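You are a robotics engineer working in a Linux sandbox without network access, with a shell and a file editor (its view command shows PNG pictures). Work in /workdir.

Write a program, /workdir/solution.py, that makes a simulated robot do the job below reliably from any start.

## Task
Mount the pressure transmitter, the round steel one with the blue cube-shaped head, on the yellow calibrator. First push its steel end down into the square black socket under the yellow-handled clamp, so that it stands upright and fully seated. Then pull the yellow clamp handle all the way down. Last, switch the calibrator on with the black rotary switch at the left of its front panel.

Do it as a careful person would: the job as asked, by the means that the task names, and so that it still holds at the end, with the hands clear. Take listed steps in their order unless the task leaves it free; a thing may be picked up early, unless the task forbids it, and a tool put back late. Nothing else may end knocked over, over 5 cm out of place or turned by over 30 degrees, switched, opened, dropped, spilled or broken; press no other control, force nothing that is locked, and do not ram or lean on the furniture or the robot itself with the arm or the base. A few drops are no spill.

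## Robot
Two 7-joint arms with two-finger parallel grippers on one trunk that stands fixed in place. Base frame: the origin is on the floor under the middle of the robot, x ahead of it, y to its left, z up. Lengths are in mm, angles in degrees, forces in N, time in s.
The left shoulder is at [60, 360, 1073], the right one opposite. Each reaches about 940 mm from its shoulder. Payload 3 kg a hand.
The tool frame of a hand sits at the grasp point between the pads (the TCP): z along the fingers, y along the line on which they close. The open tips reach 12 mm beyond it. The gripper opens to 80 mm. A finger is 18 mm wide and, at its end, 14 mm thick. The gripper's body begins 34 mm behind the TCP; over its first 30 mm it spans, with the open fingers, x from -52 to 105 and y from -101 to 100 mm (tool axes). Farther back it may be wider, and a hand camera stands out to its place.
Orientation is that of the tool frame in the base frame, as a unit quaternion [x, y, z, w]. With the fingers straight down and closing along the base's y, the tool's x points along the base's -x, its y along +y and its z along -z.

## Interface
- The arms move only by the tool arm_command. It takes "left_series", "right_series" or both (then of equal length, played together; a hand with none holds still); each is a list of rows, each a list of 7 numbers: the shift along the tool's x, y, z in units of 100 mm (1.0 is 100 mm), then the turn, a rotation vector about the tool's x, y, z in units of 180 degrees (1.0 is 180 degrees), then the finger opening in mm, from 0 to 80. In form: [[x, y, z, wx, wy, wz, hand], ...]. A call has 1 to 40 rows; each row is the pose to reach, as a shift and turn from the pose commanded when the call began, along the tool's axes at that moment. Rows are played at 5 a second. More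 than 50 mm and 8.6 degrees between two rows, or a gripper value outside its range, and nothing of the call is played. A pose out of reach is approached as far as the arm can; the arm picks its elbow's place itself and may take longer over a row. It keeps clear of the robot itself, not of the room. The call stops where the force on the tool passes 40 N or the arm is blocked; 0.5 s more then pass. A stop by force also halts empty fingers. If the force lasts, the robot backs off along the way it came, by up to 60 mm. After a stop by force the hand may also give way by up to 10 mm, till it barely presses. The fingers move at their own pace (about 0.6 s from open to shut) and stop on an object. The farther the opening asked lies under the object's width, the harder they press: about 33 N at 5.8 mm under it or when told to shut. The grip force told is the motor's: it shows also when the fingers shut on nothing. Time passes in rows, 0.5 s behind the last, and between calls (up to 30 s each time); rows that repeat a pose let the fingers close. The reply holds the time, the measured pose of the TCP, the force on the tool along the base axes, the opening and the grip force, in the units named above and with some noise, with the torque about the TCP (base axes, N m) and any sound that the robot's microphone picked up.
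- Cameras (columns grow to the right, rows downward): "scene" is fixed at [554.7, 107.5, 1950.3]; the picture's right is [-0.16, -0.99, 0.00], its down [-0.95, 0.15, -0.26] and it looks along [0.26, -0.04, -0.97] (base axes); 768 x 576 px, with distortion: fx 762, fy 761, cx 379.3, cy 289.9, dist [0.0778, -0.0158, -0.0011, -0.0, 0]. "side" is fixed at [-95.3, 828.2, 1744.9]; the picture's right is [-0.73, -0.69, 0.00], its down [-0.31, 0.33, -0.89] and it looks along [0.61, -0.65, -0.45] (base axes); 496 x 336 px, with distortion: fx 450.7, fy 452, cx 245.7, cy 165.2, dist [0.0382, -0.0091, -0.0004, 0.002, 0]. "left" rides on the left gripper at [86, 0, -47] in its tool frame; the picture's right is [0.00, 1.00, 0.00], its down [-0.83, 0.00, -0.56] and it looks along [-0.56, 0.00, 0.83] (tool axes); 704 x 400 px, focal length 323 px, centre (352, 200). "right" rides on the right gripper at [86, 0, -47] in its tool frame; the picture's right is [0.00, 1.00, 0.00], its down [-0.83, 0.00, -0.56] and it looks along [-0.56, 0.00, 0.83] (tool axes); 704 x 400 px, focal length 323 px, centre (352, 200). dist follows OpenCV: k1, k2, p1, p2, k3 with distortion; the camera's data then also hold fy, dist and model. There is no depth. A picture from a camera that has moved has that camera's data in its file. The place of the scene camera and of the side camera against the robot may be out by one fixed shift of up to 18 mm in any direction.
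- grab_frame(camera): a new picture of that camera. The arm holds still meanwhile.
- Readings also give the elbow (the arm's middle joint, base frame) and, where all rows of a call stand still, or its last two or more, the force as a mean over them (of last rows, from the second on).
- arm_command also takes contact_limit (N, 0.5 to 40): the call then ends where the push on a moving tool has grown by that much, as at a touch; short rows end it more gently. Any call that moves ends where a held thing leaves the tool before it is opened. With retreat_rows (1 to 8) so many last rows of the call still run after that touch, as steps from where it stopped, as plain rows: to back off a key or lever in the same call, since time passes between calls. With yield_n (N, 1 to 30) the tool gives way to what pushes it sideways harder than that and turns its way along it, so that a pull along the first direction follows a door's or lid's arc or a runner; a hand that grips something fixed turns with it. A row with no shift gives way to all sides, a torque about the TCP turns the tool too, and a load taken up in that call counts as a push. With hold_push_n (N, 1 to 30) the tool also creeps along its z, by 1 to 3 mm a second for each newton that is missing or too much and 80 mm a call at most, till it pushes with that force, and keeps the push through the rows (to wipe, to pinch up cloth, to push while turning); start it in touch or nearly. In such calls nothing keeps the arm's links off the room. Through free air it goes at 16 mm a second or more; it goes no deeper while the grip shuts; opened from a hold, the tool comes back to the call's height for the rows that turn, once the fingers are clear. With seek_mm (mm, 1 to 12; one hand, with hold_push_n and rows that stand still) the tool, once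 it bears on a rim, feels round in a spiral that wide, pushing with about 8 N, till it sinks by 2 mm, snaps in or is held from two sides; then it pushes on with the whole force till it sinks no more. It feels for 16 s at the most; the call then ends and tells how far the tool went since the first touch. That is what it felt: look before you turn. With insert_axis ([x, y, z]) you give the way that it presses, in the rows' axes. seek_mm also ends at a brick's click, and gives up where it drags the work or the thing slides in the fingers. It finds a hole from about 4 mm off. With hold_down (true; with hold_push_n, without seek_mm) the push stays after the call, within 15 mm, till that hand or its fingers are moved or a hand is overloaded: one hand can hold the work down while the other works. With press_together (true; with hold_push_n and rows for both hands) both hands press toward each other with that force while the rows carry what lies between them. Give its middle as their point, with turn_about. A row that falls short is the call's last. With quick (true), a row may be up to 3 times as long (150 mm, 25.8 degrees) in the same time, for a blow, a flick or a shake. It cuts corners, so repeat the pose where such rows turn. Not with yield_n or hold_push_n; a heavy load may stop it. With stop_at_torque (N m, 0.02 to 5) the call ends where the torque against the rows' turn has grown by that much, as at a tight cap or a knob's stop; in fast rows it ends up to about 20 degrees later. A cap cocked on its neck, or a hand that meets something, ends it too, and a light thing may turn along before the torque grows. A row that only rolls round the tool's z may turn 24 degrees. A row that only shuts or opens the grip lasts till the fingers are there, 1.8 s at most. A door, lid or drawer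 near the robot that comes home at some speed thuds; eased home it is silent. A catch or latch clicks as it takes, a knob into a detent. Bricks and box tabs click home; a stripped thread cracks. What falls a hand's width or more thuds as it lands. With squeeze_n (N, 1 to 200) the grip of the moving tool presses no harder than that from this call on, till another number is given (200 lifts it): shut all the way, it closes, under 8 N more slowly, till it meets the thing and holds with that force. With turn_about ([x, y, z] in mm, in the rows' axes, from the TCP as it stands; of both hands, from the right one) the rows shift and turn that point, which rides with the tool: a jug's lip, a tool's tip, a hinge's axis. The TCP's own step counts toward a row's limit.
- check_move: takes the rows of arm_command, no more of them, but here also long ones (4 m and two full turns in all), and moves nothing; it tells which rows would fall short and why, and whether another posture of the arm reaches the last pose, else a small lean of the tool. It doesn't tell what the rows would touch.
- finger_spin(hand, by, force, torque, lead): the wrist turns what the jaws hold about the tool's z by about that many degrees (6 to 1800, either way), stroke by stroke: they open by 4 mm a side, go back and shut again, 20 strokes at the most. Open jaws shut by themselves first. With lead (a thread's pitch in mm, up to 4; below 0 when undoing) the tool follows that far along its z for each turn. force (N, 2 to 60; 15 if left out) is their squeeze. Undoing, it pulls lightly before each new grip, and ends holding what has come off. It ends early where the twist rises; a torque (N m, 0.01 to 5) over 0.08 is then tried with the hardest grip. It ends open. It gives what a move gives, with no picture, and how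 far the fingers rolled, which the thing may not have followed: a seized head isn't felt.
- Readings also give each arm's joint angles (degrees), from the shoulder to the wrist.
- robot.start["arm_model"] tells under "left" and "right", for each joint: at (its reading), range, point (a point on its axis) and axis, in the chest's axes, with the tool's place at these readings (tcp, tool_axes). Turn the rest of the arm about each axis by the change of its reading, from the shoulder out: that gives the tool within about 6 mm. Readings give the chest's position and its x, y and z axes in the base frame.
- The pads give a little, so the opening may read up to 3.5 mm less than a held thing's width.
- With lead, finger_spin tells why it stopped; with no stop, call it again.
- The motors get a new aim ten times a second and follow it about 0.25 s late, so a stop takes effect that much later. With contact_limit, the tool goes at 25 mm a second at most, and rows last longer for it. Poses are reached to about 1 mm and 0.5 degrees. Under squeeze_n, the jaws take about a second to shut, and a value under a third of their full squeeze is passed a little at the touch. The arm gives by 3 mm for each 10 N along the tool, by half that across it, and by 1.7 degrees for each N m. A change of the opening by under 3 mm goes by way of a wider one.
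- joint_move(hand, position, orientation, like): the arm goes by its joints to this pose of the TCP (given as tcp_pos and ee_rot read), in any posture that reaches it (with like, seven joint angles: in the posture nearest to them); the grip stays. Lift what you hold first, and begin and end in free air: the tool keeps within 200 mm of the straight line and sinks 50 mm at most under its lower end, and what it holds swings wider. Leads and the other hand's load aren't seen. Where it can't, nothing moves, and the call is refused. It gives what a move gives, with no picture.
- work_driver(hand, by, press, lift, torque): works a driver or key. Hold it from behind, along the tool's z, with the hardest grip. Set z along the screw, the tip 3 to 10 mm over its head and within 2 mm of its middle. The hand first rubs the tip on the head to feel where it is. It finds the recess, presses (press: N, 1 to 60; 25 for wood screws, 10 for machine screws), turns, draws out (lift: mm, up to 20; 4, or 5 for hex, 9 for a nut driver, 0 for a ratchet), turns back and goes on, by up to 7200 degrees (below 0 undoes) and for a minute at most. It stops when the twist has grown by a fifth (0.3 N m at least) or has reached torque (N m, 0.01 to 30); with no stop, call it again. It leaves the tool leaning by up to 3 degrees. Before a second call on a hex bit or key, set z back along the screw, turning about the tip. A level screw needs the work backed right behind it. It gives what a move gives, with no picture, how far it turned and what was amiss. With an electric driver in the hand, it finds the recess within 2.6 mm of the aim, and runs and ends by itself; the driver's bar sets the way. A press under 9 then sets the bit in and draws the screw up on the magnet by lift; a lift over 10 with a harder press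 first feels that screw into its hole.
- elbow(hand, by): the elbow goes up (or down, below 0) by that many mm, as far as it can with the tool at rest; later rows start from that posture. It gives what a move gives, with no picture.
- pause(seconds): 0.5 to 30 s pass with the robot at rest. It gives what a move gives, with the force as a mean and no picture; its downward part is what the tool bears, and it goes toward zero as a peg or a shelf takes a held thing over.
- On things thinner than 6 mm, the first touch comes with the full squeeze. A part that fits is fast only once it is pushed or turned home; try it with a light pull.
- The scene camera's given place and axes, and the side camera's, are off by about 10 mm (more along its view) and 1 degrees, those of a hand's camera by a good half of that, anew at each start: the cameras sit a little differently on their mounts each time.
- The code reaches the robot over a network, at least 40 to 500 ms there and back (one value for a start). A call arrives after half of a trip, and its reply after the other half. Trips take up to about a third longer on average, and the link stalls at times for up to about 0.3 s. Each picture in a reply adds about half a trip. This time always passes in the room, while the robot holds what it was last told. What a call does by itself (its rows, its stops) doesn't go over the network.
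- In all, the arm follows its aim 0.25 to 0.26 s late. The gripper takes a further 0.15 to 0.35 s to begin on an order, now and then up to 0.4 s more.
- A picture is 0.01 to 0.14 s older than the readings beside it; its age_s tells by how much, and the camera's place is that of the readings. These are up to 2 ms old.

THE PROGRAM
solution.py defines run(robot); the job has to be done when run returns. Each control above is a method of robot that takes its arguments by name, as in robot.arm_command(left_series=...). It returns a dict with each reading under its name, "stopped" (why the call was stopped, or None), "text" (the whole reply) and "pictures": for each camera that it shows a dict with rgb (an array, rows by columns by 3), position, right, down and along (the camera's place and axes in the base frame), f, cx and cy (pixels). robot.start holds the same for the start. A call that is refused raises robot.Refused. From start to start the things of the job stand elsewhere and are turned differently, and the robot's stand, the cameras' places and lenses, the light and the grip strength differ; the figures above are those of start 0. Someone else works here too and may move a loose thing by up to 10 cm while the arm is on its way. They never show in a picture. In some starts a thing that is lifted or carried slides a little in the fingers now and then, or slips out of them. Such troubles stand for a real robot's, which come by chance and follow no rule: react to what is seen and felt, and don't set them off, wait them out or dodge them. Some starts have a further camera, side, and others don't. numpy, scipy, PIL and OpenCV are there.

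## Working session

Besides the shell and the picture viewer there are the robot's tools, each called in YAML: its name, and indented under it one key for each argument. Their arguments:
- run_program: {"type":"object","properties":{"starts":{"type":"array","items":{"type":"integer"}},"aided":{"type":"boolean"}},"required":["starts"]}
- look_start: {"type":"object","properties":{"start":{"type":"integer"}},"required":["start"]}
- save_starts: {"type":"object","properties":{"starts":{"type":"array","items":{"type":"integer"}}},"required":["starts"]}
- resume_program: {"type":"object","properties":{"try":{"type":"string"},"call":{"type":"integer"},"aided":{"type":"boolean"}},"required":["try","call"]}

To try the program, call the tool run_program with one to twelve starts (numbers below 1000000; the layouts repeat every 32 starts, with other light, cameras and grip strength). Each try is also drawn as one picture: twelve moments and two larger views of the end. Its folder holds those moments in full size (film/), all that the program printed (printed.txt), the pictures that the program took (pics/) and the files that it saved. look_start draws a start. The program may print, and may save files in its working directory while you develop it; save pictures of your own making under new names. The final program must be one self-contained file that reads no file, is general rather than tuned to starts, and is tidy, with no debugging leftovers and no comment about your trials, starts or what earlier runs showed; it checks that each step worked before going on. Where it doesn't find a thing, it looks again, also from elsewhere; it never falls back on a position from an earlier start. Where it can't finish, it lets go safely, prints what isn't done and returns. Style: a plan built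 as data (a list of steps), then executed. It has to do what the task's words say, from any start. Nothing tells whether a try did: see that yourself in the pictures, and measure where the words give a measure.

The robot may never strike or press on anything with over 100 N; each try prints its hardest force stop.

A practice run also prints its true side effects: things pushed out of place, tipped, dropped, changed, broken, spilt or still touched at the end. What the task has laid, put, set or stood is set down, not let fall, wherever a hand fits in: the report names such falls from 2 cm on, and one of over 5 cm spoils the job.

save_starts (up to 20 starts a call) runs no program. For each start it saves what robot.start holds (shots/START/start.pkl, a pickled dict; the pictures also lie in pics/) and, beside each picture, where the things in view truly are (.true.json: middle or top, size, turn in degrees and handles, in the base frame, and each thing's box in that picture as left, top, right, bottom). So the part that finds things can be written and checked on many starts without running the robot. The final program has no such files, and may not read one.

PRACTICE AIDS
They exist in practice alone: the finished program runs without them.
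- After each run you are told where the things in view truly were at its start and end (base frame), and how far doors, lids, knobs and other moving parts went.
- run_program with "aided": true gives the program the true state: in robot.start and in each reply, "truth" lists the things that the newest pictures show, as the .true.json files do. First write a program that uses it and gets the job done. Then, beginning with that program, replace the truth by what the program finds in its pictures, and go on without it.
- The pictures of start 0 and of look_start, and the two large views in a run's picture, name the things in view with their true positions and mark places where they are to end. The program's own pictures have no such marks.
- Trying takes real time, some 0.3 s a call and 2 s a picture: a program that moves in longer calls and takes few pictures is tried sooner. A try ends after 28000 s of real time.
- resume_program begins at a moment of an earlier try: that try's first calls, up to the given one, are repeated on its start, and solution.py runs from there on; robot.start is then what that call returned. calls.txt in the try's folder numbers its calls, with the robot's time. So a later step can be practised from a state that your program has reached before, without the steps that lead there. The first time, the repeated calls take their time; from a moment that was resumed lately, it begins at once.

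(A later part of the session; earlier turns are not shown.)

```bash
cd /workdir && cat src/e_job.py
```

```text
# ---------------------------------------------------------------- the job

REST_POSTURES = [np.array([swing, -35, 0, 105, 0, 105, 0], float) for swing in (-15, 0, -35, 15)]
LOOKOUT_HEIGHT = BENCH_HEIGHT + 540
RIG_MIDDLE = np.array([10.0, 20, 40])
SEARCHES = [((-90, 20, 40), 55), ((-90, -110, 40), 75), ((-60, 150, 40), 75), ((-60, -250, 40), 60),
            ((-120, 300, 40), 60), ((60, -130, 40), 45), ((60, 150, 40), 45)]    # target, elevation
VIEWPOINTS = [(-20, 30, 300), (15, 30, 300), (-40, 45, 380), (35, 45, 380)]     # swing, elevation, distance
CLAMPED, SWITCHED_ON = LEVER_SWING - 4, 15


class Job:
    def __init__(self, robot):
        self.robot = robot
        self.cell = Cell(robot)
        self.eyes = Eyes(self.cell)
        self.arm = None         # the arm at work

    # -- arms and viewpoints

    def other_arm(self):
        return next(arm for arm in self.cell.arms if arm is not self.arm)

    def rest(self, arm):
        """Put an arm out of the way."""
        for posture in REST_POSTURES:
            if arm.route(posture) is not None:
                return arm.travel(posture)
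        raise Trouble(f"the {arm.side} arm has no free way back")

    def look_at(self, target, swing, elevation=55, distance=400):
        """Take a picture of the target with the working hand, from about its shoulder's side."""
        way = target - place(np.linalg.inv(self.cell.rig), self.arm.chain.shoulder)
        heading = np.clip(np.degrees(np.arctan2(way[1], way[0])), -40, 20) + swing
        boxes = self.cell.obstacles()
        choice = self.arm.best(look_strokes(target, heading, elevation, distance, boxes), boxes)
        if choice is not None:
            self.arm.begin(choice, 80)
        return self.eyes.look(self.arm)

    def views_of(self, target):
        """Pictures from where the hand is, and then from one viewpoint after the other."""
        yield self.eyes.look(self.arm)
        for viewpoint in VIEWPOINTS:
            yield self.look_at(target, *viewpoint)

    def measure(self, gauge, target):
        """The first answer that the gauge gives from pictures of the target."""
        for answer in map(gauge, self.views_of(target)):
            if answer is not None:
                return answer
        raise Trouble("no picture shows whether it worked")

    def employ(self, arm):
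        """Put this arm to work and the other at rest, and match its camera to the rig."""
        self.arm = arm
        self.rest(self.other_arm())
        for swing in (25, -25):
            self.look_at(RIG_MIDDLE, swing)

    def choose(self, strokes, **obstacles):
        """The best of strokes(arm, boxes); the arm at work is kept unless the other does clearly better."""
        def best(arm):
            boxes = self.cell.obstacles(**obstacles)
            return arm.best(strokes(arm, boxes), boxes, from_here=arm.load is not None)

        choice = best(self.arm)
        if self.arm.load is None and (choice is None or choice.score < 24):
            self.rest(self.arm)
            rival = best(self.other_arm())
            if rival and (choice is None or rival.score > choice.score + 5):
                self.employ(rival.arm)
                return best(rival.arm)
        return choice

    def choose_closely(self, strokes, **obstacles):
        """Like choose, but if need be the hand may pass nearer to things."""
        return self.choose(strokes, **obstacles) or self.choose(strokes, tight=4, **obstacles)

    # -- the calibrator

    def first_views(self):
        """Pictures from every camera: as things stand, then with the hands moved apart and raised."""
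        cameras = [camera for camera in CAMERAS[::-1] if camera in self.robot.start["pictures"]]
        yield self.eyes.grab("scene")
        for shift, heading in itertools.product((0, 120), (0, 35, -35)):
            for arm, side in zip(self.cell.arms, (1, -1)):
                spot = arm.chain.shoulder + (330, side * shift, 0)
                tool = pose(attitude(heading, 10), (*spot[:2], LOOKOUT_HEIGHT))
                arm.send(polyline([arm.aim, tool])[1:])
            yield from map(self.eyes.grab, cameras)

    def find_calibrator(self):
        if not any(map(self.eyes.find_rig, self.first_views())):
            raise Trouble("no picture shows the calibrator")
        self.employ(min(self.cell.arms, key=lambda arm: np.linalg.norm(arm.chain.shoulder - self.cell.rig[:3, 3])))

    def knows_calibrator(self):
        return self.eyes.is_sure()

    # -- the transmitter

    def survey(self):
        """Find the transmitter, look at it more closely and map the loose things around it."""
        for target, elevation in SEARCHES:
            self.rest(self.arm)
            views = self.eyes.overviews() + [self.look_at(target, swing, elevation) for swing in (25, -25)]
            if self.eyes.find_things(views):
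                target = place(self.cell.transmitter, CENTRE)
                views += [self.look_at(target, swing, 65, 330) for swing in (-45, 45)]
                if self.eyes.find_things(views):
                    self.cell.clutter = self.eyes.clutter(views)
                    return
        raise Trouble("no picture shows the transmitter")

    def plan_transfer(self):
        """A way to the socket, or else to a place on the bench from which there is a better one."""
        def direct(arm, boxes):
            starts = [start for start in grasps(arm, boxes) if start[2][2, 3] > HEAD_BOTTOM - 10]
            return transfer_strokes(arm, starts, SEATS, boxes)

        def indirect(arm, boxes):
            starts = grasps(arm, boxes)
            return direct(arm, boxes) + [stroke for goals in rests
                                         for stroke in transfer_strokes(arm, starts, goals, boxes)]

        choice = self.choose(direct, transmitter=False)
        if choice is None or choice.score < 10:
            frame, boxes = self.cell.transmitter, self.cell.obstacles(transmitter=False)
            rests = [[goal for goal in stopovers(self.cell.arms, boxes, lean) if apart(goal[1], frame)[0] > 25]
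                     for lean in ((0, 90) if tilt(frame) > 30 else (0,))]
            choice = self.choose_closely(indirect, transmitter=False)
        if choice is None:
            self.cell.transmitter = None
            raise Trouble("no hand has a way with the transmitter")
        return choice

    def mount(self):
        if self.cell.transmitter is None:
            self.survey()
            if self.is_seated():
                return
        choice = self.plan_transfer()
        self.pick_up(choice)
        self.deliver(choice.stroke.detail)

    def pick_up(self, choice):
        """Close in on the transmitter, looking at each stage whether it is still there, and grasp it."""
        arm, planned, grip = self.arm, self.cell.transmitter, choice.stroke.detail.grip
        grasp, middle = backed(choice.stroke.poses[0], -APPROACH), grip[2, 3] * Z
        arm.begin(choice, widest_opening(self.cell, grasp))
        for distance in (35, 0):
            seen = self.cell.transmitter = self.eyes.follow(self.eyes.look(arm), self.cell.transmitter)
            shift = None if seen is None else place(seen, middle) - place(planned, middle)
            if seen is None or np.linalg.norm(shift) > 7 or apart(seen, planned)[1] > 15:
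                raise Trouble("the transmitter is no longer as it was")
            target = backed(shifted(grasp, shift), distance)
            touched = not arm.go(target, mm=5, contact_limit=5)
            if apart(arm.tool(), target)[0] > 4:
                raise Trouble("the hand did not get to the transmitter")
        if not touched:
            arm.settle(target, 1.5)
        arm.grip(0)
        if not HEAD_WIDTH - 4 < arm.width() < (38 if grip[2, 3] > HEAD_BOTTOM else 44):
            self.let_go()
            self.cell.transmitter = None
            raise Trouble("the fingers did not get a good hold of the transmitter")
        arm.load = np.linalg.inv(grip)

    def check_load(self):
        """See how the transmitter sits in the hand now; if that is unclear, look again from higher up."""
        arm = self.arm
        for _ in range(3):
            view = self.eyes.look(arm)
            if not arm.holds():
                raise Trouble("the transmitter has slipped out of the fingers")
            seen = self.eyes.held(view, arm.tool(), self.cell.transmitter)
            if seen is not None:
                self.cell.transmitter, arm.load = seen, np.linalg.inv(arm.tool()) @ seen
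                return
            arm.go(shifted(arm.tool(), 12 * Z), mm=5)
        raise Trouble("no picture shows how the transmitter sits in the hand")

    def deliver(self, transfer):
        """Carry the transmitter to its goal and set it down there, following how it shifts in the hand."""
        arm, way, tries = self.arm, list(transfer.carry), 0
        while tries < 10:
            over, free = hovering(transfer.goal), True
            error = np.linalg.inv(over) @ self.cell.transmitter
            allowed = (1 if transfer.goal[2, 3] == SEAT else 4) + 0.3 * tries
            tries += not way
            if way:
                free = arm.go(way.pop(0), contact_limit=6)
            elif np.linalg.norm(error[:3, 3]) > allowed or tilt(error) > allowed:
                free = arm.go(over @ np.linalg.inv(arm.load), mm=5, dwell=2, contact_limit=5)
            elif self.lower(transfer.goal):
                return self.release(transfer.goal)
            if not free and arm.holds():
                arm.go(shifted(arm.tool(), 12 * Z), mm=5)
            self.check_load()
            distance, angle = apart(np.linalg.inv(arm.load), transfer.grip)
            if not free or distance > 5 or angle > 6:
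                transfer, tries = self.plan_transfer().stroke.detail, tries + 1
                way = list(transfer.carry)
        raise Trouble("the transmitter could not be set in its place")

    def lower(self, goal):
        """Push the transmitter down onto the goal; False, and lifted again, if it stayed above it."""
        arm, start, level = self.arm, self.arm.tool(), lowest(goal)
        socket = goal[2, 3] == SEAT
        arm.go(arm.lowered_to(level + 8), mm=3, contact_limit=4)
        if socket and arm.holds() and lowest(arm.tool() @ arm.load) > RIM - 6:
            arm.send([arm.aim] * 2, hold_push_n=10, seek_mm=5, insert_axis=(-arm.tool()[2, :3]).tolist())
        if not self.press_down(level, socket):
            arm.go(start, mm=5)
            return False
        off_centre = self.cell.transmitter[0, 3]
        if socket and abs(off_centre) > 2.3:    # the socket leaves some play in this direction
            arm.go(shifted(arm.tool(), 3 * Z), shifted(arm.tool(), 3 * Z - off_centre * X), mm=1.5, contact_limit=5)
            return self.press_down(level, socket)
        return True

    def press_down(self, level, firmly):
        """Move the load down till it bears on something; True if it is then seen at this level."""
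        if self.arm.holds():
            self.arm.go(self.arm.lowered_to(level - 8), mm=2, contact_limit=10 if firmly else 4)
        self.check_load()
        return lowest(self.cell.transmitter) < level + (4 if firmly else 7)

    def release(self, goal):
        arm, left = self.arm, self.cell.transmitter
        arm.load = None
        arm.grip(widest_opening(self.cell, arm.tool()))
        arm.move(backed(arm.tool(), APPROACH), mm=15)
        self.cell.transmitter = self.eyes.follow(self.eyes.look(arm), left if tilt(goal) > 1 else stood_up(left))

    def is_seated(self):
        frame = self.cell.transmitter
        return frame is not None and tilt(frame) < 4 and np.all(np.abs(frame[:3, 3] - SEAT * Z) < (8, 4, 4))

    # -- the clamp

    def pull_clamp(self):
        start = self.cell.lever_angle
        choice = self.choose_closely(lambda arm, boxes: clamp_strokes(start, boxes), lever=False)
        if choice is None:
            raise Trouble("no hand reaches the clamp's handle")
        arm, grasp = self.arm, choice.stroke.detail
        arm.begin(choice, HANDLE_OPENING)
        self.eyes.look(arm)
        arm.move(cage(grasp, start), mm=5, contact_limit=6)
        arm.grip(CAGE_OPENING)
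        slowly_from = max(LEVER_SWING - 6, start)
        if arm.go(*[cage(grasp, angle) for angle in np.linspace(start, slowly_from, 28)], dwell=2):
            self.ease_home(np.array([cage(grasp, angle) for angle in np.linspace(slowly_from, LEVER_SWING + 6, 36)]))
        arm.grip(HANDLE_OPENING)
        arm.move(backed(arm.tool(), 90), mm=15)

    def ease_home(self, arc):
        """Push gently along the arc; a stop counts as its end only if another push gets no farther."""
        for _ in range(5):
            before = self.arm.tool()
            self.arm.go(*arc[np.argmin(apart(arc, before)[0]):], contact_limit=10)
            if apart(self.arm.tool(), before)[0] < 1.5:
                break

    def is_clamped(self):
        self.cell.lever_angle = max(self.measure(self.eyes.lever_angle, PIVOT - 70 * X), 0)
        return self.cell.lever_angle > CLAMPED

    # -- the switch

    def switch_on(self):
        choice = self.choose_closely(lambda arm, boxes: switch_strokes(boxes))
        if choice is None:
            raise Trouble("no hand reaches the switch")
        arm = self.arm
        (far, near), push, out = choice.stroke.detail
        arm.begin(choice, 80)
        self.eyes.look(arm)
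        arm.move(near, mm=15)
        self.eyes.look(arm)
        arm.settle(near)
        arm.move(push[0], mm=5, contact_limit=6)
        arm.settle(push[0])
        arm.sounds = ""
        for nudge in polyline(push, 1.2)[1:]:
            if not arm.go(nudge) or "click" in arm.sounds or np.linalg.norm(arm.force()) > 16:
                break
        arm.move(shifted(arm.tool(), 1.5 * Y), shifted(arm.tool(), 1.5 * Y - (SWITCH_OVERLAP + 8) * X), mm=4)
        arm.move(out, far, mm=12)

    def is_on(self):
        return self.measure(self.eyes.switch_angle, SWITCH) > SWITCHED_ON

    # -- the end

    def step_back(self):
        self.look_at(RIG_MIDDLE + 50 * Z, *VIEWPOINTS[0])

    def all_holds(self):
        seat = self.cell.transmitter
        self.cell.transmitter = self.measure(lambda view: self.eyes.follow(view, seat), seat[:3, 3] + 60 * Z)
        return self.is_seated() and self.is_clamped() and self.is_on()

    def withdraw(self):
        self.rest(self.arm)

    def hands_clear(self):
        boxes = self.cell.obstacles()
        return all(clearance([arm.tool()], hand(arm.opening), boxes)[0] > 50 for arm in self.cell.arms)

    def let_go(self):
        """After a mishap: set what the hand holds down on the free bench, open the hand and draw it back."""
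        arm = self.arm
        if arm is None or self.cell.rig is None:
            return
        if arm.holds():
            raised = hovering(arm.tool(), arm.load)
            way = free_spots(self.cell.obstacles(transmitter=False))[0] - place(raised @ arm.load, CENTRE)
            arm.go(raised, shifted(raised, way * (1, 1, 0)), contact_limit=6)
            arm.go(arm.lowered_to(-20), mm=3, contact_limit=5)
            self.cell.transmitter = arm.tool() @ arm.load
        carried, arm.load = arm.load is not None, None
        arm.grip(max(arm.opening, widest_opening(self.cell, arm.tool())))
        arm.retreat()
        if carried:
            self.cell.transmitter = None


Step = namedtuple("Step", "name act check tries")

PLAN = [
    Step("find the calibrator", Job.find_calibrator, Job.knows_calibrator, 3),
    Step("seat the transmitter in the socket", Job.mount, Job.is_seated, 14),
    Step("pull the clamp handle down", Job.pull_clamp, Job.is_clamped, 3),
    Step("switch the calibrator on", Job.switch_on, Job.is_on, 4),
    Step("see that everything holds", Job.step_back, Job.all_holds, 2),
    Step("take the hands away", Job.withdraw, Job.hands_clear, 2),
]


def carry_out(job, step):
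    """Try a step till its check passes; False if it never does."""
    for _ in range(step.tries):
        try:
            step.act(job)
            if step.check(job):
                return True
        except (Trouble, np.linalg.LinAlgError) as trouble:
            print(f"{step.name}: {trouble}")
            with contextlib.suppress(Trouble):
                job.let_go()
    return False


def run(robot):
    job = Job(robot)
    for number, step in enumerate(PLAN):
        if not carry_out(job, step):
            print("Not done:", "; ".join(left.name for left in PLAN[number:]))
            return
    print("Done: the transmitter is seated and clamped, and the calibrator is on.")
```

```bash
cd /workdir && cat src/c_sight.py; cat work/pm.py work/pn.py; cat work/ed.py; cat devrun.py
```

```text
# ---------------------------------------------------------------- how things look

Body = namedtuple("Body", "frame solids")              # solids and their pose in a camera's frame
Marks = namedtuple("Marks", "points pixels normals colours blur")
Fit = namedtuple("Fit", "state cover share count")     # share: how much of the outline was found

BLACK, YELLOW, BLUE, STEEL, HIDING = range(5)


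class Solid:
    """The convex hull of some corners, padded by a radius."""

    def __init__(self, corners, radius, colour):
        self.corners, self.radius, self.colour = np.array(corners, float), radius, colour
        outer = (self.corners[:, None] + radius * lattice(*[(-1, 1)] * 3)).reshape(-1, 3)
        self.planes = np.unique(ConvexHull(outer).equations.round(4), axis=0)


def block(low, high, radius=0, colour=HIDING):
    return Solid(lattice(*zip(*padded((low, high), -radius))), radius, colour)


def prism(a, b, radius, sides, colour, first=0):
    """A prism about the line from a to b, which runs along x or along z."""
    ring = [turn(unit(np.subtract(b, a)), first + 360 * k / sides) @ Y * radius for k in range(sides)]
    return Solid(np.r_[np.add(a, ring), np.add(b, ring)], 0, colour)


def mirrored(*solids, spread=0):
    return [Solid((solid.corners + spread / 2 * Y) * [1, side, 1], solid.radius, solid.colour)
            for solid in solids for side in (1, -1)]


RIG_SOLIDS = [
    block((-32.1, -28.3, 12.9), (-25, 28.3, 32), 1.1, BLACK),            # walls of the socket
    block((25, -28.3, 12.9), (32.1, 28.3, 32), 1.1, BLACK),
    *mirrored(block((-32.1, 21, 12.9), (32.1, 28.3, 32), 1.1, BLACK),
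              block((136.3, 105.4, 1.6), (164, 115, 155.4), 4.5, BLACK),  # corner guards
              block((296, 105.4, 1.6), (322, 115, 155.4), 4.5, BLACK),
              block((57, 13, 12), (83, 28, 166))),                       # posts
    block((138.4, -54.9, 91.9), (139.4, 54.9, 121.4), 0, BLACK),         # frame of the display
    Solid([(230.4, -45, 185.8), (230.4, 45, 185.8)], 5.5, BLACK),           # carrying handle
    prism((117, -68, 50.7), (139, -68, 50.7), 12.5, 12, BLACK),          # pressure dial
    prism((134, 75, 45), (139, 75, 45), 12.8, 12, BLACK),                # base of the switch
    block((143, -108.8, 11), (319, 108.8, 150.3), 4, YELLOW),            # case
    block((140, -105, 0), (143, 105, 150)),                              # front panel
    block((116, 62, 29), (130, 88, 61)),                                 # bar of the switch
    block((55, -38, 120), (85, 38, 168)),                                # bolts of the clamp
]
LEVER_SOLIDS = [Solid([(70.7, 0, 300), (80, 0, 360)], 10.2, YELLOW), *[block(*box) for box in LEVER]]
FINGER_SOLIDS = [block((-9.5, 2, -4.6), (9.6, 9.1, 9.6), 0, BLACK), block((-9.5, -0.5, -4.6), (9.6, 2, 9.6)),
                 block((-9, 9.5, -5), (9, 14.5, 9.6)), block((-10.5, 9.5, -40), (10.5, 24, -5))]
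HEAD_MIDDLE = np.array([0, 0, 81.0])
TRANSMITTER_SOLIDS = [
    block((-14.9, -14.9, 66), (14.9, 14.9, 96.3), 3.5, BLUE),
    prism((15, 0, 81), (21, 0, 81), 7, 8, HIDING),                       # cable gland
    prism((0, 0, 23), (0, 0, 55), 17.6, 16, STEEL),                      # label
    prism((0, 0, 55), (0, 0, 64), 17.4, 16, STEEL),
    prism((0, 0, 16), (0, 0, 23), 17.4, 16, STEEL),
    prism((0, 0, 0), (0, 0, 14), 21.1, 6, STEEL, 30),                    # hexagonal foot
]
TRANSMITTER_CORE = [*TRANSMITTER_SOLIDS[:2], prism((0, 0, 0), (0, 0, 64), 17.5, 8, STEEL)]
LOGGER_SOLIDS, LOGGER_HALO = [block(*LOGGER, 5, BLUE)], [block(*padded(LOGGER, 2))]


def ray_entries(body, rays):
    """How far each ray of the camera goes till it meets each solid, or inf; also for stacked frames."""
    inverse = np.linalg.inv(body.frame)
    ways = np.float32(inverse[..., :3, :3] @ rays.T)
    entries = []
    for solid in body.solids:
        rates = np.float32(solid.planes[:, :3]) @ ways + 1e-9
        crossings = np.float32(-solid.planes @ inverse[..., 3:]) / rates
        enter, leave = np.where(rates < 0, crossings, 0).max(-2), np.where(rates > 0, crossings, np.inf).min(-2)
        entries.append(np.where(enter < leave, enter, np.inf))
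    return np.array(entries)


def first_hits(rays, bodies):
    return np.min([ray_entries(body, rays).min(0) for body in bodies], 0)


def hidden(points, bodies):
    """Which points of the camera's frame lie behind one of the bodies."""
    return first_hits(unit(points), bodies) < np.linalg.norm(points, axis=1) - 3


def ramp(values, low, high):
    return np.clip((values - low) / (high - low), 0, 1)


# ---------------------------------------------------------------- pictures

class View:
    """One picture, free of distortion, and the camera's pose as it was given (base frame)."""

    def __init__(self, camera, picture, opening=None, arms=()):
        self.camera = camera
        self.fingers = None if opening is None else mirrored(*FINGER_SOLIDS, spread=opening)
        self.arms = [Solid([centre], 0.85 * radius, HIDING) for bulk in arms for centre, radius in zip(*bulk)]
        self.given = camera_pose(picture)
        self.focal = np.array([picture["f"], picture.get("fy", picture["f"])])
        self.centre = np.array([picture["cx"], picture["cy"]]) - 0.5
        rgb = np.asarray(picture["rgb"], np.float32)
        self.size = np.array(rgb.shape[1::-1])
        if picture.get("dist") is not None:
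            matrix = np.c_[np.r_[np.diag(self.focal), [[0, 0]]], [*self.centre, 1]]
            maps = cv2.initUndistortRectifyMap(matrix, np.array(picture["dist"], float), None, matrix,
                                               rgb.shape[1::-1], cv2.CV_32FC1)
            rgb = cv2.remap(rgb, *maps, cv2.INTER_LINEAR, borderMode=cv2.BORDER_REPLICATE)
        self.classify(cv2.GaussianBlur(rgb / np.percentile(rgb, 70), (0, 0), 0.6))

    def classify(self, rgb):
        """Masks of the colours, judged against the bench's pale blue, and shades that step at their edges."""
        red, green, blue = cv2.split(rgb)
        light = self.light = (red + green + blue) / 3
        coolness, blueness = (blue - red) / (blue + red + 0.1), (blue - green) / (blue + green + 0.2)
        pale = (coolness > 0.05) & (coolness < 0.24) & (green > 1.09 * red) & (light > 0.65)
        usual = [np.median(image[pale]) for image in (coolness, blueness)] if pale.mean() > 0.04 else (0.12, 0.03)
        coolness, blueness = coolness - usual[0], blueness - usual[1]
        deep_blue = ramp(blueness, 0.04, 0.075) * ramp(coolness, 0, 0.05)
        self.bench = np.float32((coolness > -0.055) & (light > 0.33) & (deep_blue < 0.5))
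        self.masks = np.array([ramp(rgb.max(2), 0.72, 0.5), ramp(coolness, -0.25, -0.37), deep_blue, 1 - deep_blue])
        self.shades = np.array([-light, red - blue, 2 * blue - green - red, light + 2 * (red - blue)])

    def project(self, points):
        return self.centre + self.focal * points[..., :2] / np.maximum(points[..., 2:], 1)

    def rays(self, pixels):
        return unit(np.c_[(pixels - self.centre) / self.focal, np.ones(len(pixels))])

    def shows(self, pixels, margin=0):
        return ((pixels >= margin) & (pixels <= self.size - 1 - margin)).all(-1)

    def sample(self, image, pixels):
        return ndimage.map_coordinates(image, [pixels[..., 1], pixels[..., 0]], order=1, mode="nearest")

    def spot(self, frames, points, image):
        """For each frame, the mean of an image over those of its points that are in the picture."""
        pixels = self.project(place(frames, points))
        shown = self.shows(pixels)
        return (self.sample(image, pixels) * shown).sum(-1) / np.maximum(shown.sum(-1), len(points) / 2)

    def outline(self, body, others):
        """Marks along those parts of a body's outline that nothing hides."""
        found = [np.zeros((0, 7))]
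        for owner, solid in enumerate(body.solids):
            corners = place(body.frame, solid.corners)
            if solid.colour == HIDING or corners[:, 2].min() < 15:
                continue
            hull = corners[cv2.convexHull(np.float32(self.project(corners)), returnPoints=False)[:, 0]]
            ends = np.roll(hull, -1, 0)
            counts = np.minimum(np.linalg.norm(self.project(hull) - self.project(ends), axis=1) / 5 + 0.4, 25)
            for a, b, outward, count in zip(hull, ends, unit(np.cross(ends, hull) + 1e-9), counts.astype(int)):
                points = a + (np.arange(count)[:, None] + 0.7) / (count + 0.4) * (b - a) + solid.radius * outward
                found.append(np.hstack([points, np.tile([*outward, owner], (count, 1))]))
        points, outward, owners = np.split(np.concatenate(found), [3, 6], axis=1)
        colours = np.array([solid.colour for solid in body.solids])
        own = colours[owners[:, 0].astype(int)]
        beside = points + outward * (0.3 + 1.5 * points[:, 2:] / self.focal[0])
        entries = ray_entries(body, unit(beside))
        merging = np.isfinite(entries) & (colours[:, None] == own) & (own != STEEL)
        covered = (entries < np.linalg.norm(beside, axis=1) - 3) | merging
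        covered &= np.arange(len(colours))[:, None] != owners.T
        pixels = self.project(points)
        good = self.shows(pixels, 4) & ~covered.any(0) & ~hidden(beside, others)
        return Marks(place(np.linalg.inv(body.frame), points[good]), pixels[good],
                     unit(outward[good, :2] / self.focal), own[good],
                     np.hypot(0.6, 0.4 * self.focal[0] / points[good, 2]))

    def edges(self, marks, offsets):
        """How strongly the picture shows each mark's kind of edge at these offsets along its normal."""
        strengths = np.zeros((len(marks.pixels), len(offsets)))
        for colour in set(marks.colours):
            own = marks.colours == colour
            normals = marks.normals[own, None]
            line = marks.pixels[own, None] + offsets[:, None] * normals
            step = self.sample(self.shades[colour], line - normals) - self.sample(self.shades[colour], line + normals)
            inside = self.sample(self.masks[colour], line - 2 * normals)
            strengths[own] = (np.abs(step) if colour == STEEL else np.maximum(step, 0)) * inside
        return strengths


def nearest_edges(strengths, offsets):
    """For each row, where its best peak near the middle lies, and how far that can be trusted."""
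    before, here, after = strengths[:, :-2], strengths[:, 1:-1], strengths[:, 2:]
    merit = np.where((here > before) & (here >= after), here * np.exp(-(offsets[1:-1] / 2.5) ** 2), 0)
    at = np.arange(len(merit)), merit.argmax(1)
    shift = (after - before)[at] / np.maximum(2 * (2 * here - before - after)[at], 1e-6)
    return offsets[1:-1][at[1]] + np.clip(shift, -1, 1) * (offsets[1] - offsets[0]), ramp(merit[at], 0.05, 0.2)


def best_draw(strengths, slopes, start):
    """Search a normal spread of states for the one that puts most marks on edges."""
    random = np.random.default_rng(0)
    table, middle = ramp(strengths, 0.06, 0.25), strengths.shape[1] // 2
    axes = np.linalg.svd(slopes, full_matrices=False)[2][:9]
    centre, root = axes @ start, np.eye(len(axes))
    origin, slopes = slopes @ start, slopes @ axes.T
    for _ in range(9):
        blur = max(0.4 * np.median(np.linalg.norm(slopes @ root, axis=1)), 0.7)
        smooth = ndimage.gaussian_filter1d(table, blur, axis=1, mode="constant") * (1 + blur / 2)
        draws = centre + 1.2 * random.normal(size=(1200, len(axes))) @ root.T
        columns = np.clip(np.rint(draws @ slopes.T - origin) + middle, 0, 2 * middle).astype(int)
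        scores = np.minimum(smooth, 1)[np.arange(len(table)), columns].sum(1) - 0.6 * (draws ** 2).sum(1)
        elite = draws[np.argsort(-scores)[:60]]
        centre, root = elite.mean(0), np.linalg.cholesky(np.cov(elite.T) + 1e-6 * np.eye(len(axes)))
    return centre @ axes


def fit(mean, cover, shown):
    """Correct a normally spread guess till outlines fall on the edges in the pictures.

    shown(state) lists what is to be seen, as (view, body, the other bodies).
    """
    root = np.linalg.cholesky(cover)
    draw = np.zeros(len(mean))
    for searching in (True, True, False, False, False):
        state = mean + root @ draw
        sights = [(view, view.outline(body, others)) for view, body, others in shown(state)]
        blur = np.concatenate([marks.blur for _, marks in sights])
        if len(blur) < 6:
            return Fit(mean, cover, 0, 0)

        def moved(change):
            return np.concatenate([(view.project(place(body.frame, marks.points)) - marks.pixels) * marks.normals
                                   for (view, marks), (_, body, _) in zip(sights, shown(state + change))]).sum(1)

        slopes = np.array([moved(column / 100) for column in root.T]).T * 100
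        reach = int(np.clip(3.5 * np.linalg.norm(slopes, axis=1).max(), 5, 70))
        offsets = np.arange(-reach, reach + 1) if searching else np.arange(-4, 4.1, 0.5)
        strengths = np.concatenate([view.edges(marks, offsets) for view, marks in sights])
        if searching:
            draw = best_draw(strengths, slopes, draw)
            continue
        misses, trust = nearest_edges(strengths, offsets)
        for _ in range(3):
            agreement = trust / (1 + (misses / (1.5 * blur)) ** 2) ** 2
            weighted = slopes.T * agreement / (2 * blur) ** 2
            information = np.eye(len(mean)) + weighted @ slopes
            step = np.linalg.solve(information, weighted @ misses - draw)
            draw, misses = draw + step, misses - slopes @ step
    share = np.mean((trust > 0.3) & (np.abs(misses) < 1.5 * blur))
    return Fit(mean + root @ draw, root @ np.linalg.solve(information, root.T), share, len(blur))


def nudged(frame, change):
    """The frame shifted and turned in its own axes (mm and degrees)."""
    return frame @ pose(turn(change[3:], 1), change[:3])
from pl import *
def show(j,i):
    try: ch=j.plan_transfer()
    except Trouble: return 'NO WAY'
    d=ch.stroke.detail;g=backed(ch.stroke.poses[0],-APPROACH)
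    op=(widest_opening(j.cell,g),widest_opening(j.cell,d.goal@d.grip)) if 'widest_opening' in globals() else (60,60)
    tg=true_gap(i,ch.stroke.poses,hand(op[0])).min() if i in LOOSE else -99
    face=np.degrees(np.arctan2(-d.grip[0,1],d.grip[1,1]))
    return f"{ch.arm.side[0]} sc {ch.score:.0f} gap {ch.stroke.gap:.0f} cost {ch.stroke.cost:.1f} p{np.degrees(np.arccos(-d.grip[2,2])):.0f} h{d.grip[2,3]:.0f} face {face:.0f} legs {len(d.carry)} top {max(p[2,3] for p in d.carry):.0f} op {op} true {tg:.0f} "+('SEAT' if d.goal[2,3]==SEAT else 'stop')
for a in sys.argv[1:]:
    if a[0]=='u':
        i=int(a[1:]);j=job_of(i)
        if i in LOOSE: dress(i,j)
    else: i,j=(leaning if a[0]=='l' else case)(int(a[1:]))
    print(a,show(j,i),flush=True)
from pl import *
i,j=leaning(56);ch=j.plan_transfer();print(LOOSE[i][2]);d=ch.stroke.detail
P=ch.stroke.poses
for p,a,b in zip(P,true_gap(i,P,hand(50)),true_gap(i,P,hand(36))): print(p[:3,3],round(a),round(b))
def sub(f,a,b):
    s=open(f).read();assert s.count(a)==1,(f,a,s.count(a));open(f,'w').write(s.replace(a,b))
def between(f,a,b,new):
    s=open(f).read();assert s.count(a)==1,(f,a,s.count(a));i=s.index(a);j=s.index(b,i);open(f,'w').write(s[:i]+new+s[j:])
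A,B,C,D,E=[f'/workdir/src/{n}.py' for n in('a_geometry','b_motion','c_sight','d_eyes','e_job')]
import sys,time,traceback; sys.path.insert(0,'/workdir')
from dev import *
import main
S={};PLAN0=list(main.PLAN)
def chain(n=5,skip=('send','go','move','grab','look','view','note2','grab2','<listcomp>','carry_out','run','survey2','choose_closely')):
    f=sys._getframe(2);o=[]
    while f and f.f_code.co_name!='carry_out':
        if f.f_code.co_name not in skip: o.append(f.f_code.co_name)
        f=f.f_back
    return o[:n]
note=Arm.note
def note2(a,reply):
    ok=note(a,reply);n=chain()
    if a.cell.rig is not None and ('travel' not in n or not ok): say(a,a.side[0]+' '+'<'.join(n[:2]))
    return ok
Arm.note=note2
def grab2(e,camera):
    r=e.cell.robot.grab_frame(camera=camera);c=e.cell
    LOG.append((chain()[0],camera,{k:v for k,v in c.reading.items() if k not in('pictures','arm_model')},r,dict(lever=c.lever_angle,load=[a.load for a in c.arms],chain=chain())));S['last']=r
    return e.view(camera,r)
Eyes.grab=grab2
def truth_item():
    if 'truth' not in S['last']: return None
    t=named(S['last']).get('pressure transmitter')
    return t
def report(name):
    f=getattr(Eyes,name)
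    def g(e,*a,**k):
        t0=time.process_time();out=f(e,*a,**k);o=f'   [{len(LOG)-1}] {name} ';r=S['last'];T=named(r) if 'truth' in r else {}
        if name in('follow','held','search'):
            t=T.get('pressure transmitter')
            if out is None: o+='NONE'
            else: o+=f'{out[:3,3]} tilt {tilt(out):.1f} yaw {np.degrees(np.arctan2(out[1,0],out[0,0])):.0f}'
            if t:
                c=place(np.linalg.inv(e.cell.rig),t['centre']);o+=f" | true centre {c} tilt {t['tilt']} yaw {(t['yaw']-90-np.degrees(np.arctan2(e.cell.rig[1,0],e.cell.rig[0,0]))+180)%360-180:.0f}"
                if out is not None: o+=f' ERR {place(out,48*Z)-c}'
        elif name=='register':
            o+=str(out)+' '+a[0].camera
            if 'F' in S: d=np.linalg.inv(S['F'])@e.cell.rig;o+=f' rig err {d[:3,3]} {np.degrees(d[1,0]):.2f}'
        elif name=='clutter': o+=str([np.r_[b[0][:2],b[1]].round().astype(int).tolist() for b in out])
        else: o+=f"{out} true {T.get('transmitter clamp' if name=='lever_angle' else 'loop calibrator power switch',{}).get('now')}"
        print(o);return out
    setattr(Eyes,name,g)
for n in('follow','held','search','register','clutter','lever_angle','switch_angle'): report(n)
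choose=Job.choose
def choose2(j,*a,**k):
    c=choose(j,*a,**k);print('   choose',chain()[0],c and (c.arm.side,round(c.score,1),round(float(c.stroke.gap),1),round(float(c.stroke.cost),1)));return c
Job.choose=choose2
import json,os
CFG=json.load(open('/workdir/inject.json')) if os.path.exists('/workdir/inject.json') else {}
send=Arm.send
def send2(a,aims,**o):
    if 'drop' in S and a.load is not None and 'deliver' in chain(9) and len(aims)>1:
        P=a.cell.to_rig(np.array(aims))@a.load;near=(np.hypot(P[:,0,3],P[:,1,3])<=S['drop'])&(P[:,2,3]>35)
        if near.any():
            k=int(near.argmax());del S['drop'];print('INJECTED DROP at',P[k,:3,3])
            part=np.array((list(aims)+[aims[-1]]*9)[:k+5]);moves=np.linalg.inv(a.aim)@part
            rows=np.c_[moves[:,:3,3]/100,Rotation.from_matrix(moves[:,:3,:3]).as_rotvec()/np.pi,np.where(np.arange(len(part))>=k,42,0)]
            r=a.cell.robot.arm_command(**{f'{a.side}_series':rows.tolist()});a.note(r);a.aim=a.reported();a.opening=42
            a.load=None;a.cell.reading['stopped']='injected'
            return False
    return send(a,aims,**o)
Arm.send=send2
ATT0=list(main.SWITCH_ATTITUDES)
find_rig=Eyes.find_rig
def find_rig2(e,v):
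    if S.get('blind',0)>0: S['blind']-=1;print('BLIND',v.camera);return False
    ok=find_rig(e,v);print('find_rig',v.camera,ok);return ok
Eyes.find_rig=find_rig2
survey=Job.survey
def survey2(j):
    survey(j)
    if 'move' in S:
        rnd=S.pop('move');boxes=j.cell.obstacles(transmitter=False)[1:];real=j.cell.transmitter
        for _ in range(200):
            d=rnd.uniform(*CFG['move']);f=shifted(real@pose(turn(Z,rnd.uniform(-40,40))),turn(Z,rnd.uniform(0,360))@X*d)
            if f[0,3]>-170 and clearance([f],TRANSMITTER,boxes)[0]>20: j.cell.transmitter=f;print('INJECTED MOVE',real[:3,3],'believed',f[:3,3]);break
Job.survey=survey2
class Resumed:
    def __init__(s,robot):
        s.robot=robot;print('resumed keys',sorted(robot.start));st=dict(robot.start)
        st['pictures']={c:robot.grab_frame(camera=c)['pictures'][c] for c in('left','right','scene')}
        if 'arm_model' not in st: st['arm_model']=pickle.load(open('/workdir/shots/0/start.pkl','rb'))['arm_model']
        st.pop('truth',None);s.start=st
    def __getattr__(s,k): return getattr(s.robot,k)
def run(robot):
    if robot.start['time']>1: robot=Resumed(robot)
    S.clear();LOG.clear()
    rnd=np.random.default_rng(int(abs(sum(robot.start['left_joint angles']))*1000+abs(robot.start['left_tcp_pos'][0])*10+robot.start['pictures']['scene']['f']*100))
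    if 'drop' in CFG: S['drop']=rnd.uniform(*CFG['drop'])
    if 'att' in CFG: main.SWITCH_ATTITUDES[:]=[ATT0[CFG['att']]];print('ATT',main.SWITCH_ATTITUDES)
    if 'blind' in CFG: S['blind']=int(rnd.choice(CFG['blind']))
    if 'move' in CFG: S['move']=rnd
    if 'seat' in CFG: u=rnd.choice(CFG['seat']);print('SEAT OFFSET',u);main.SEATS[:]=[(c,pose(s[:3,:3],(u,0,SEAT))) for c,s in main.SEATS]
    main.PLAN[:]=[s._replace(tries=min(s.tries,CFG.get('tries',99))) for s in PLAN0[:CFG.get('steps',9)]]
    if 'truth' in robot.start: S['F']=rig_of(robot.start)
    try: main.run(robot)
    except Exception: print(traceback.format_exc())
    finally: pickle.dump(LOG,open('log.pkl','wb'));print(' '*2450+'.')
```

```bash
cd /workdir && cat work/pl.py; cat work/pk.py | head -40; cat work/pm1.txt | head -50
```

```text
from pk import *
BODY=np.array([[0,0,z,19] for z in(19,30,45)]+[[0,0,81,16]]+[[17*np.cos(a),17*np.sin(a),4,3] for a in np.arange(8)*np.pi/4])
def leaning(seed):
    """Lying against a loose or a fixed thing."""
    if seed==0: return case(0)
    rnd=np.random.default_rng(seed);i=int(rnd.choice(sorted(LOOSE)));j=job_of(i);c=j.cell;src=c.transmitter[:3,3]
    B=[b for b in c.obstacles(transmitter=False,clutter=False) if b is not BENCH];dress(i,j)
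        p=src*min(rnd.uniform(0,1.3),1);yaw=rnd.uniform(0,360);p=p+turn(Z,yaw)@X*55+np.r_[rnd.normal(0,25+n/40,2),0]
        f=pose(turn(Z,yaw)@turn(Y,90)@turn(Z,90*rnd.integers(4)+rnd.uniform(-20,20)),(*p[:2],20))@pose(position=-CENTRE)
        a,b=clearance([f],BODY,B)[0],true_gap(i,[f],BODY)[0]
        if a>0 and 0<b<8 and p[0]>-215: break
    c.transmitter=f;return i,j
def trimmed(boxes,side,top): return [(np.add(a,(side,side,0)),np.subtract(b,(side,side,top))) for a,b in boxes]
if __name__=='__main__':
  for seed in map(int,sys.argv[1:]):
    i,j=leaning(seed);c=j.cell;f=c.transmitter;cl=c.clutter
    far=min(np.linalg.norm(a.chain.shoulder-place(c.rig@f,CENTRE)) for a in c.arms)
    o=f'{seed} {i} {place(f,CENTRE)[:2]} head {np.degrees(np.arctan2(f[1,2],f[0,2])):.0f} far {far:.0f}'
    for op,side,top in((60,0,0),(50,0,0),(50,4,12),(50,8,20)):
        main.GRASPING_HAND=H=hand(op,slimmer=3);c.transmitter=f;c.clutter=trimmed(cl,side,top)
        try: ch=j.plan_transfer()
        except Trouble: o+=' | -';continue
        g=true_gap(i,ch.stroke.poses[:3],hand(op)).min();d=ch.stroke.detail
        o+=f' | op{op} s{side} true gap {g:.0f} p{np.degrees(np.arccos(-d.grip[2,2])):.0f} h{d.grip[2,3]:.0f}';break
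    print(o,flush=True)
from pt import *
LOOSE=pickle.load(open('/workdir/work/loose.pkl','rb'))
def true_gap(i,frames,spheres):
    g=np.full(len(frames),1e3)
    for name,c,yaw,size in LOOSE[i][1]:
        P=pose(turn(Z,yaw),c);h=np.array(size)/2
        g=np.minimum(g,clearance(np.linalg.inv(P)@np.array(frames),spheres,[(-h,h)]))
    return g
def dress(i,j):
    c=j.cell;c.clutter=[((a,b,0),(d,e,h)) for a,b,d,e,h in LOOSE[i][2]]
    lg=[t for t in LOOSE[i][1] if t[0]=='data logger' and abs(t[2]+95)<3]
    if lg: c.logger=pose(turn(Z,lg[0][2]+90),lg[0][1]*(1,1,0))
def case(seed):
    if seed==0:
        i=22;j=job_of(i);dress(i,j);j.cell.transmitter=pose(turn(Z,-123)@turn(Y,90)@turn(Z,180),(-98,223,20))@pose(position=-CENTRE);return i,j
    rnd=np.random.default_rng(seed);i=int(rnd.choice(sorted(LOOSE)));j=job_of(i);c=j.cell;src=c.transmitter[:3,3]
    B=[b for b in c.obstacles(transmitter=False,clutter=False) if b is not BENCH];dress(i,j)
    while True:
        p=src*min(rnd.uniform(0,1.3),1);yaw=rnd.uniform(0,360);p=p+turn(Z,yaw)@X*55+np.r_[rnd.normal(0,20,2),0]
        f=pose(turn(Z,yaw)@turn(Y,90)@turn(Z,90*rnd.integers(4)+rnd.uniform(-20,20)),(*p[:2],20))@pose(position=-CENTRE)
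        if clearance([f],TRANSMITTER,B)[0]>-1 and p[0]>-215 and true_gap(i,[f],TRANSMITTER)[0]>-1: break
    c.transmitter=f;return i,j
if __name__=='__main__':
  for seed in map(int,sys.argv[1:]):
    i,j=case(seed);f=j.cell.transmitter
    far=min(np.linalg.norm(a.chain.shoulder-place(j.cell.rig@f,CENTRE)) for a in j.cell.arms)
    out,ok=solve(j,1);print(seed,i,place(f,CENTRE)[:2],'head',round(np.degrees(np.arctan2(f[1,2],f[0,2]))),f'far {far:.0f} loose {true_gap(i,[f],TRANSMITTER)[0]:.0f}',' | '.join(out),flush=True)
u0 l sc 26 gap 18 cost 12.9 p55 h84 face -90 legs 2 top 131 op (60, 60) true 58 SEAT
u1 l sc 28 gap 12 cost 2.7 p48 h84 face 180 legs 2 top 131 op (60, 60) true 42 SEAT
u2 l sc 28 gap 8 cost 1.8 p42 h84 face 180 legs 2 top 131 op (60, 60) true 34 SEAT
u3 l sc 30 gap 16 cost 4.6 p55 h84 face 180 legs 2 top 131 op (60, 60) true 23 SEAT
u4 r sc 29 gap 14 cost 4.2 p48 h84 face -0 legs 4 top 191 op (60, 60) true 44 SEAT
u5 r sc 36 gap 18 cost 2.4 p55 h84 face 180 legs 2 top 131 op (60, 60) true 62 SEAT
u6 l sc 33 gap 18 cost 6.1 p62 h84 face -0 legs 2 top 131 op (60, 60) true -99 SEAT
u7 l sc 28 gap 18 cost 11.7 p55 h84 face -90 legs 2 top 131 op (60, 60) true 39 SEAT
u8 r sc 36 gap 18 cost 2.3 p55 h84 face 180 legs 2 top 131 op (60, 60) true 30 SEAT
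u9 l sc 28 gap 14 cost 5.3 p48 h84 face 180 legs 2 top 131 op (60, 60) true 130 SEAT
u10 l sc 24 gap 16 cost 4.4 p55 h84 face 180 legs 2 top 131 op (60, 60) true -99 SEAT
u11 r sc 36 gap 18 cost 2.3 p55 h84 face 180 legs 2 top 131 op (60, 60) true -99 SEAT
u12 r sc 26 gap 8 cost 3.2 p48 h84 face -0 legs 2 top 131 op (60, 60) true 50 SEAT
u13 r sc 12 gap 8 cost 18.5 p0 h88 face -0 legs 2 top 135 op (60, 60) true -99 stop
u14 l sc 32 gap 18 cost 7.1 p55 h84 face 180 legs 4 top 131 op (60, 60) true 43 SEAT
u15 l sc 35 gap 18 cost 2.8 p55 h84 face -0 legs 2 top 131 op (60, 60) true 94 SEAT
u16 l sc 15 gap 10 cost 12.4 p48 h84 face -90 legs 2 top 131 op (60, 60) true 52 SEAT
u17 l sc 29 gap 16 cost 7.8 p55 h84 face 180 legs 2 top 131 op (60, 60) true 35 SEAT
u18 l sc 27 gap 8 cost 2.0 p42 h84 face 180 legs 2 top 131 op (60, 60) true 68 SEAT
u19 l sc 28 gap 18 cost 11.8 p55 h84 face 90 legs 2 top 131 op (60, 60) true 46 SEAT
u20 r sc 30 gap 14 cost 6.3 p48 h84 face 180 legs 5 top 131 op (60, 60) true 68 SEAT
u21 l sc 37 gap 18 cost 2.6 p55 h84 face -0 legs 2 top 131 op (60, 60) true 59 SEAT
u22 l sc 30 gap 14 cost 5.9 p48 h84 face 180 legs 2 top 131 op (60, 60) true 25 SEAT
u23 l sc 30 gap 18 cost 6.3 p55 h84 face -0 legs 2 top 131 op (60, 60) true 48 SEAT
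u24 r sc 29 gap 18 cost 9.2 p55 h84 face 90 legs 2 top 131 op (60, 60) true 41 SEAT
u25 r sc 34 gap 18 cost 3.8 p55 h84 face 180 legs 2 top 131 op (60, 60) true 61 SEAT
u26 l sc 30 gap 14 cost 5.0 p48 h84 face 180 legs 2 top 131 op (60, 60) true -99 SEAT
u27 r sc 26 gap 18 cost 12.5 p55 h84 face -90 legs 2 top 131 op (60, 60) true 32 SEAT
u28 l sc 30 gap 18 cost 3.3 p55 h84 face -0 legs 2 top 131 op (60, 60) true 64 SEAT
u29 r sc 32 gap 12 cost 2.0 p48 h84 face -0 legs 2 top 131 op (60, 60) true 11 SEAT
u30 l sc 34 gap 14 cost 2.6 p48 h84 face 180 legs 2 top 131 op (60, 60) true 39 SEAT
u31 r sc 36 gap 18 cost 2.6 p55 h84 face -0 legs 2 top 131 op (60, 60) true -99 SEAT
```

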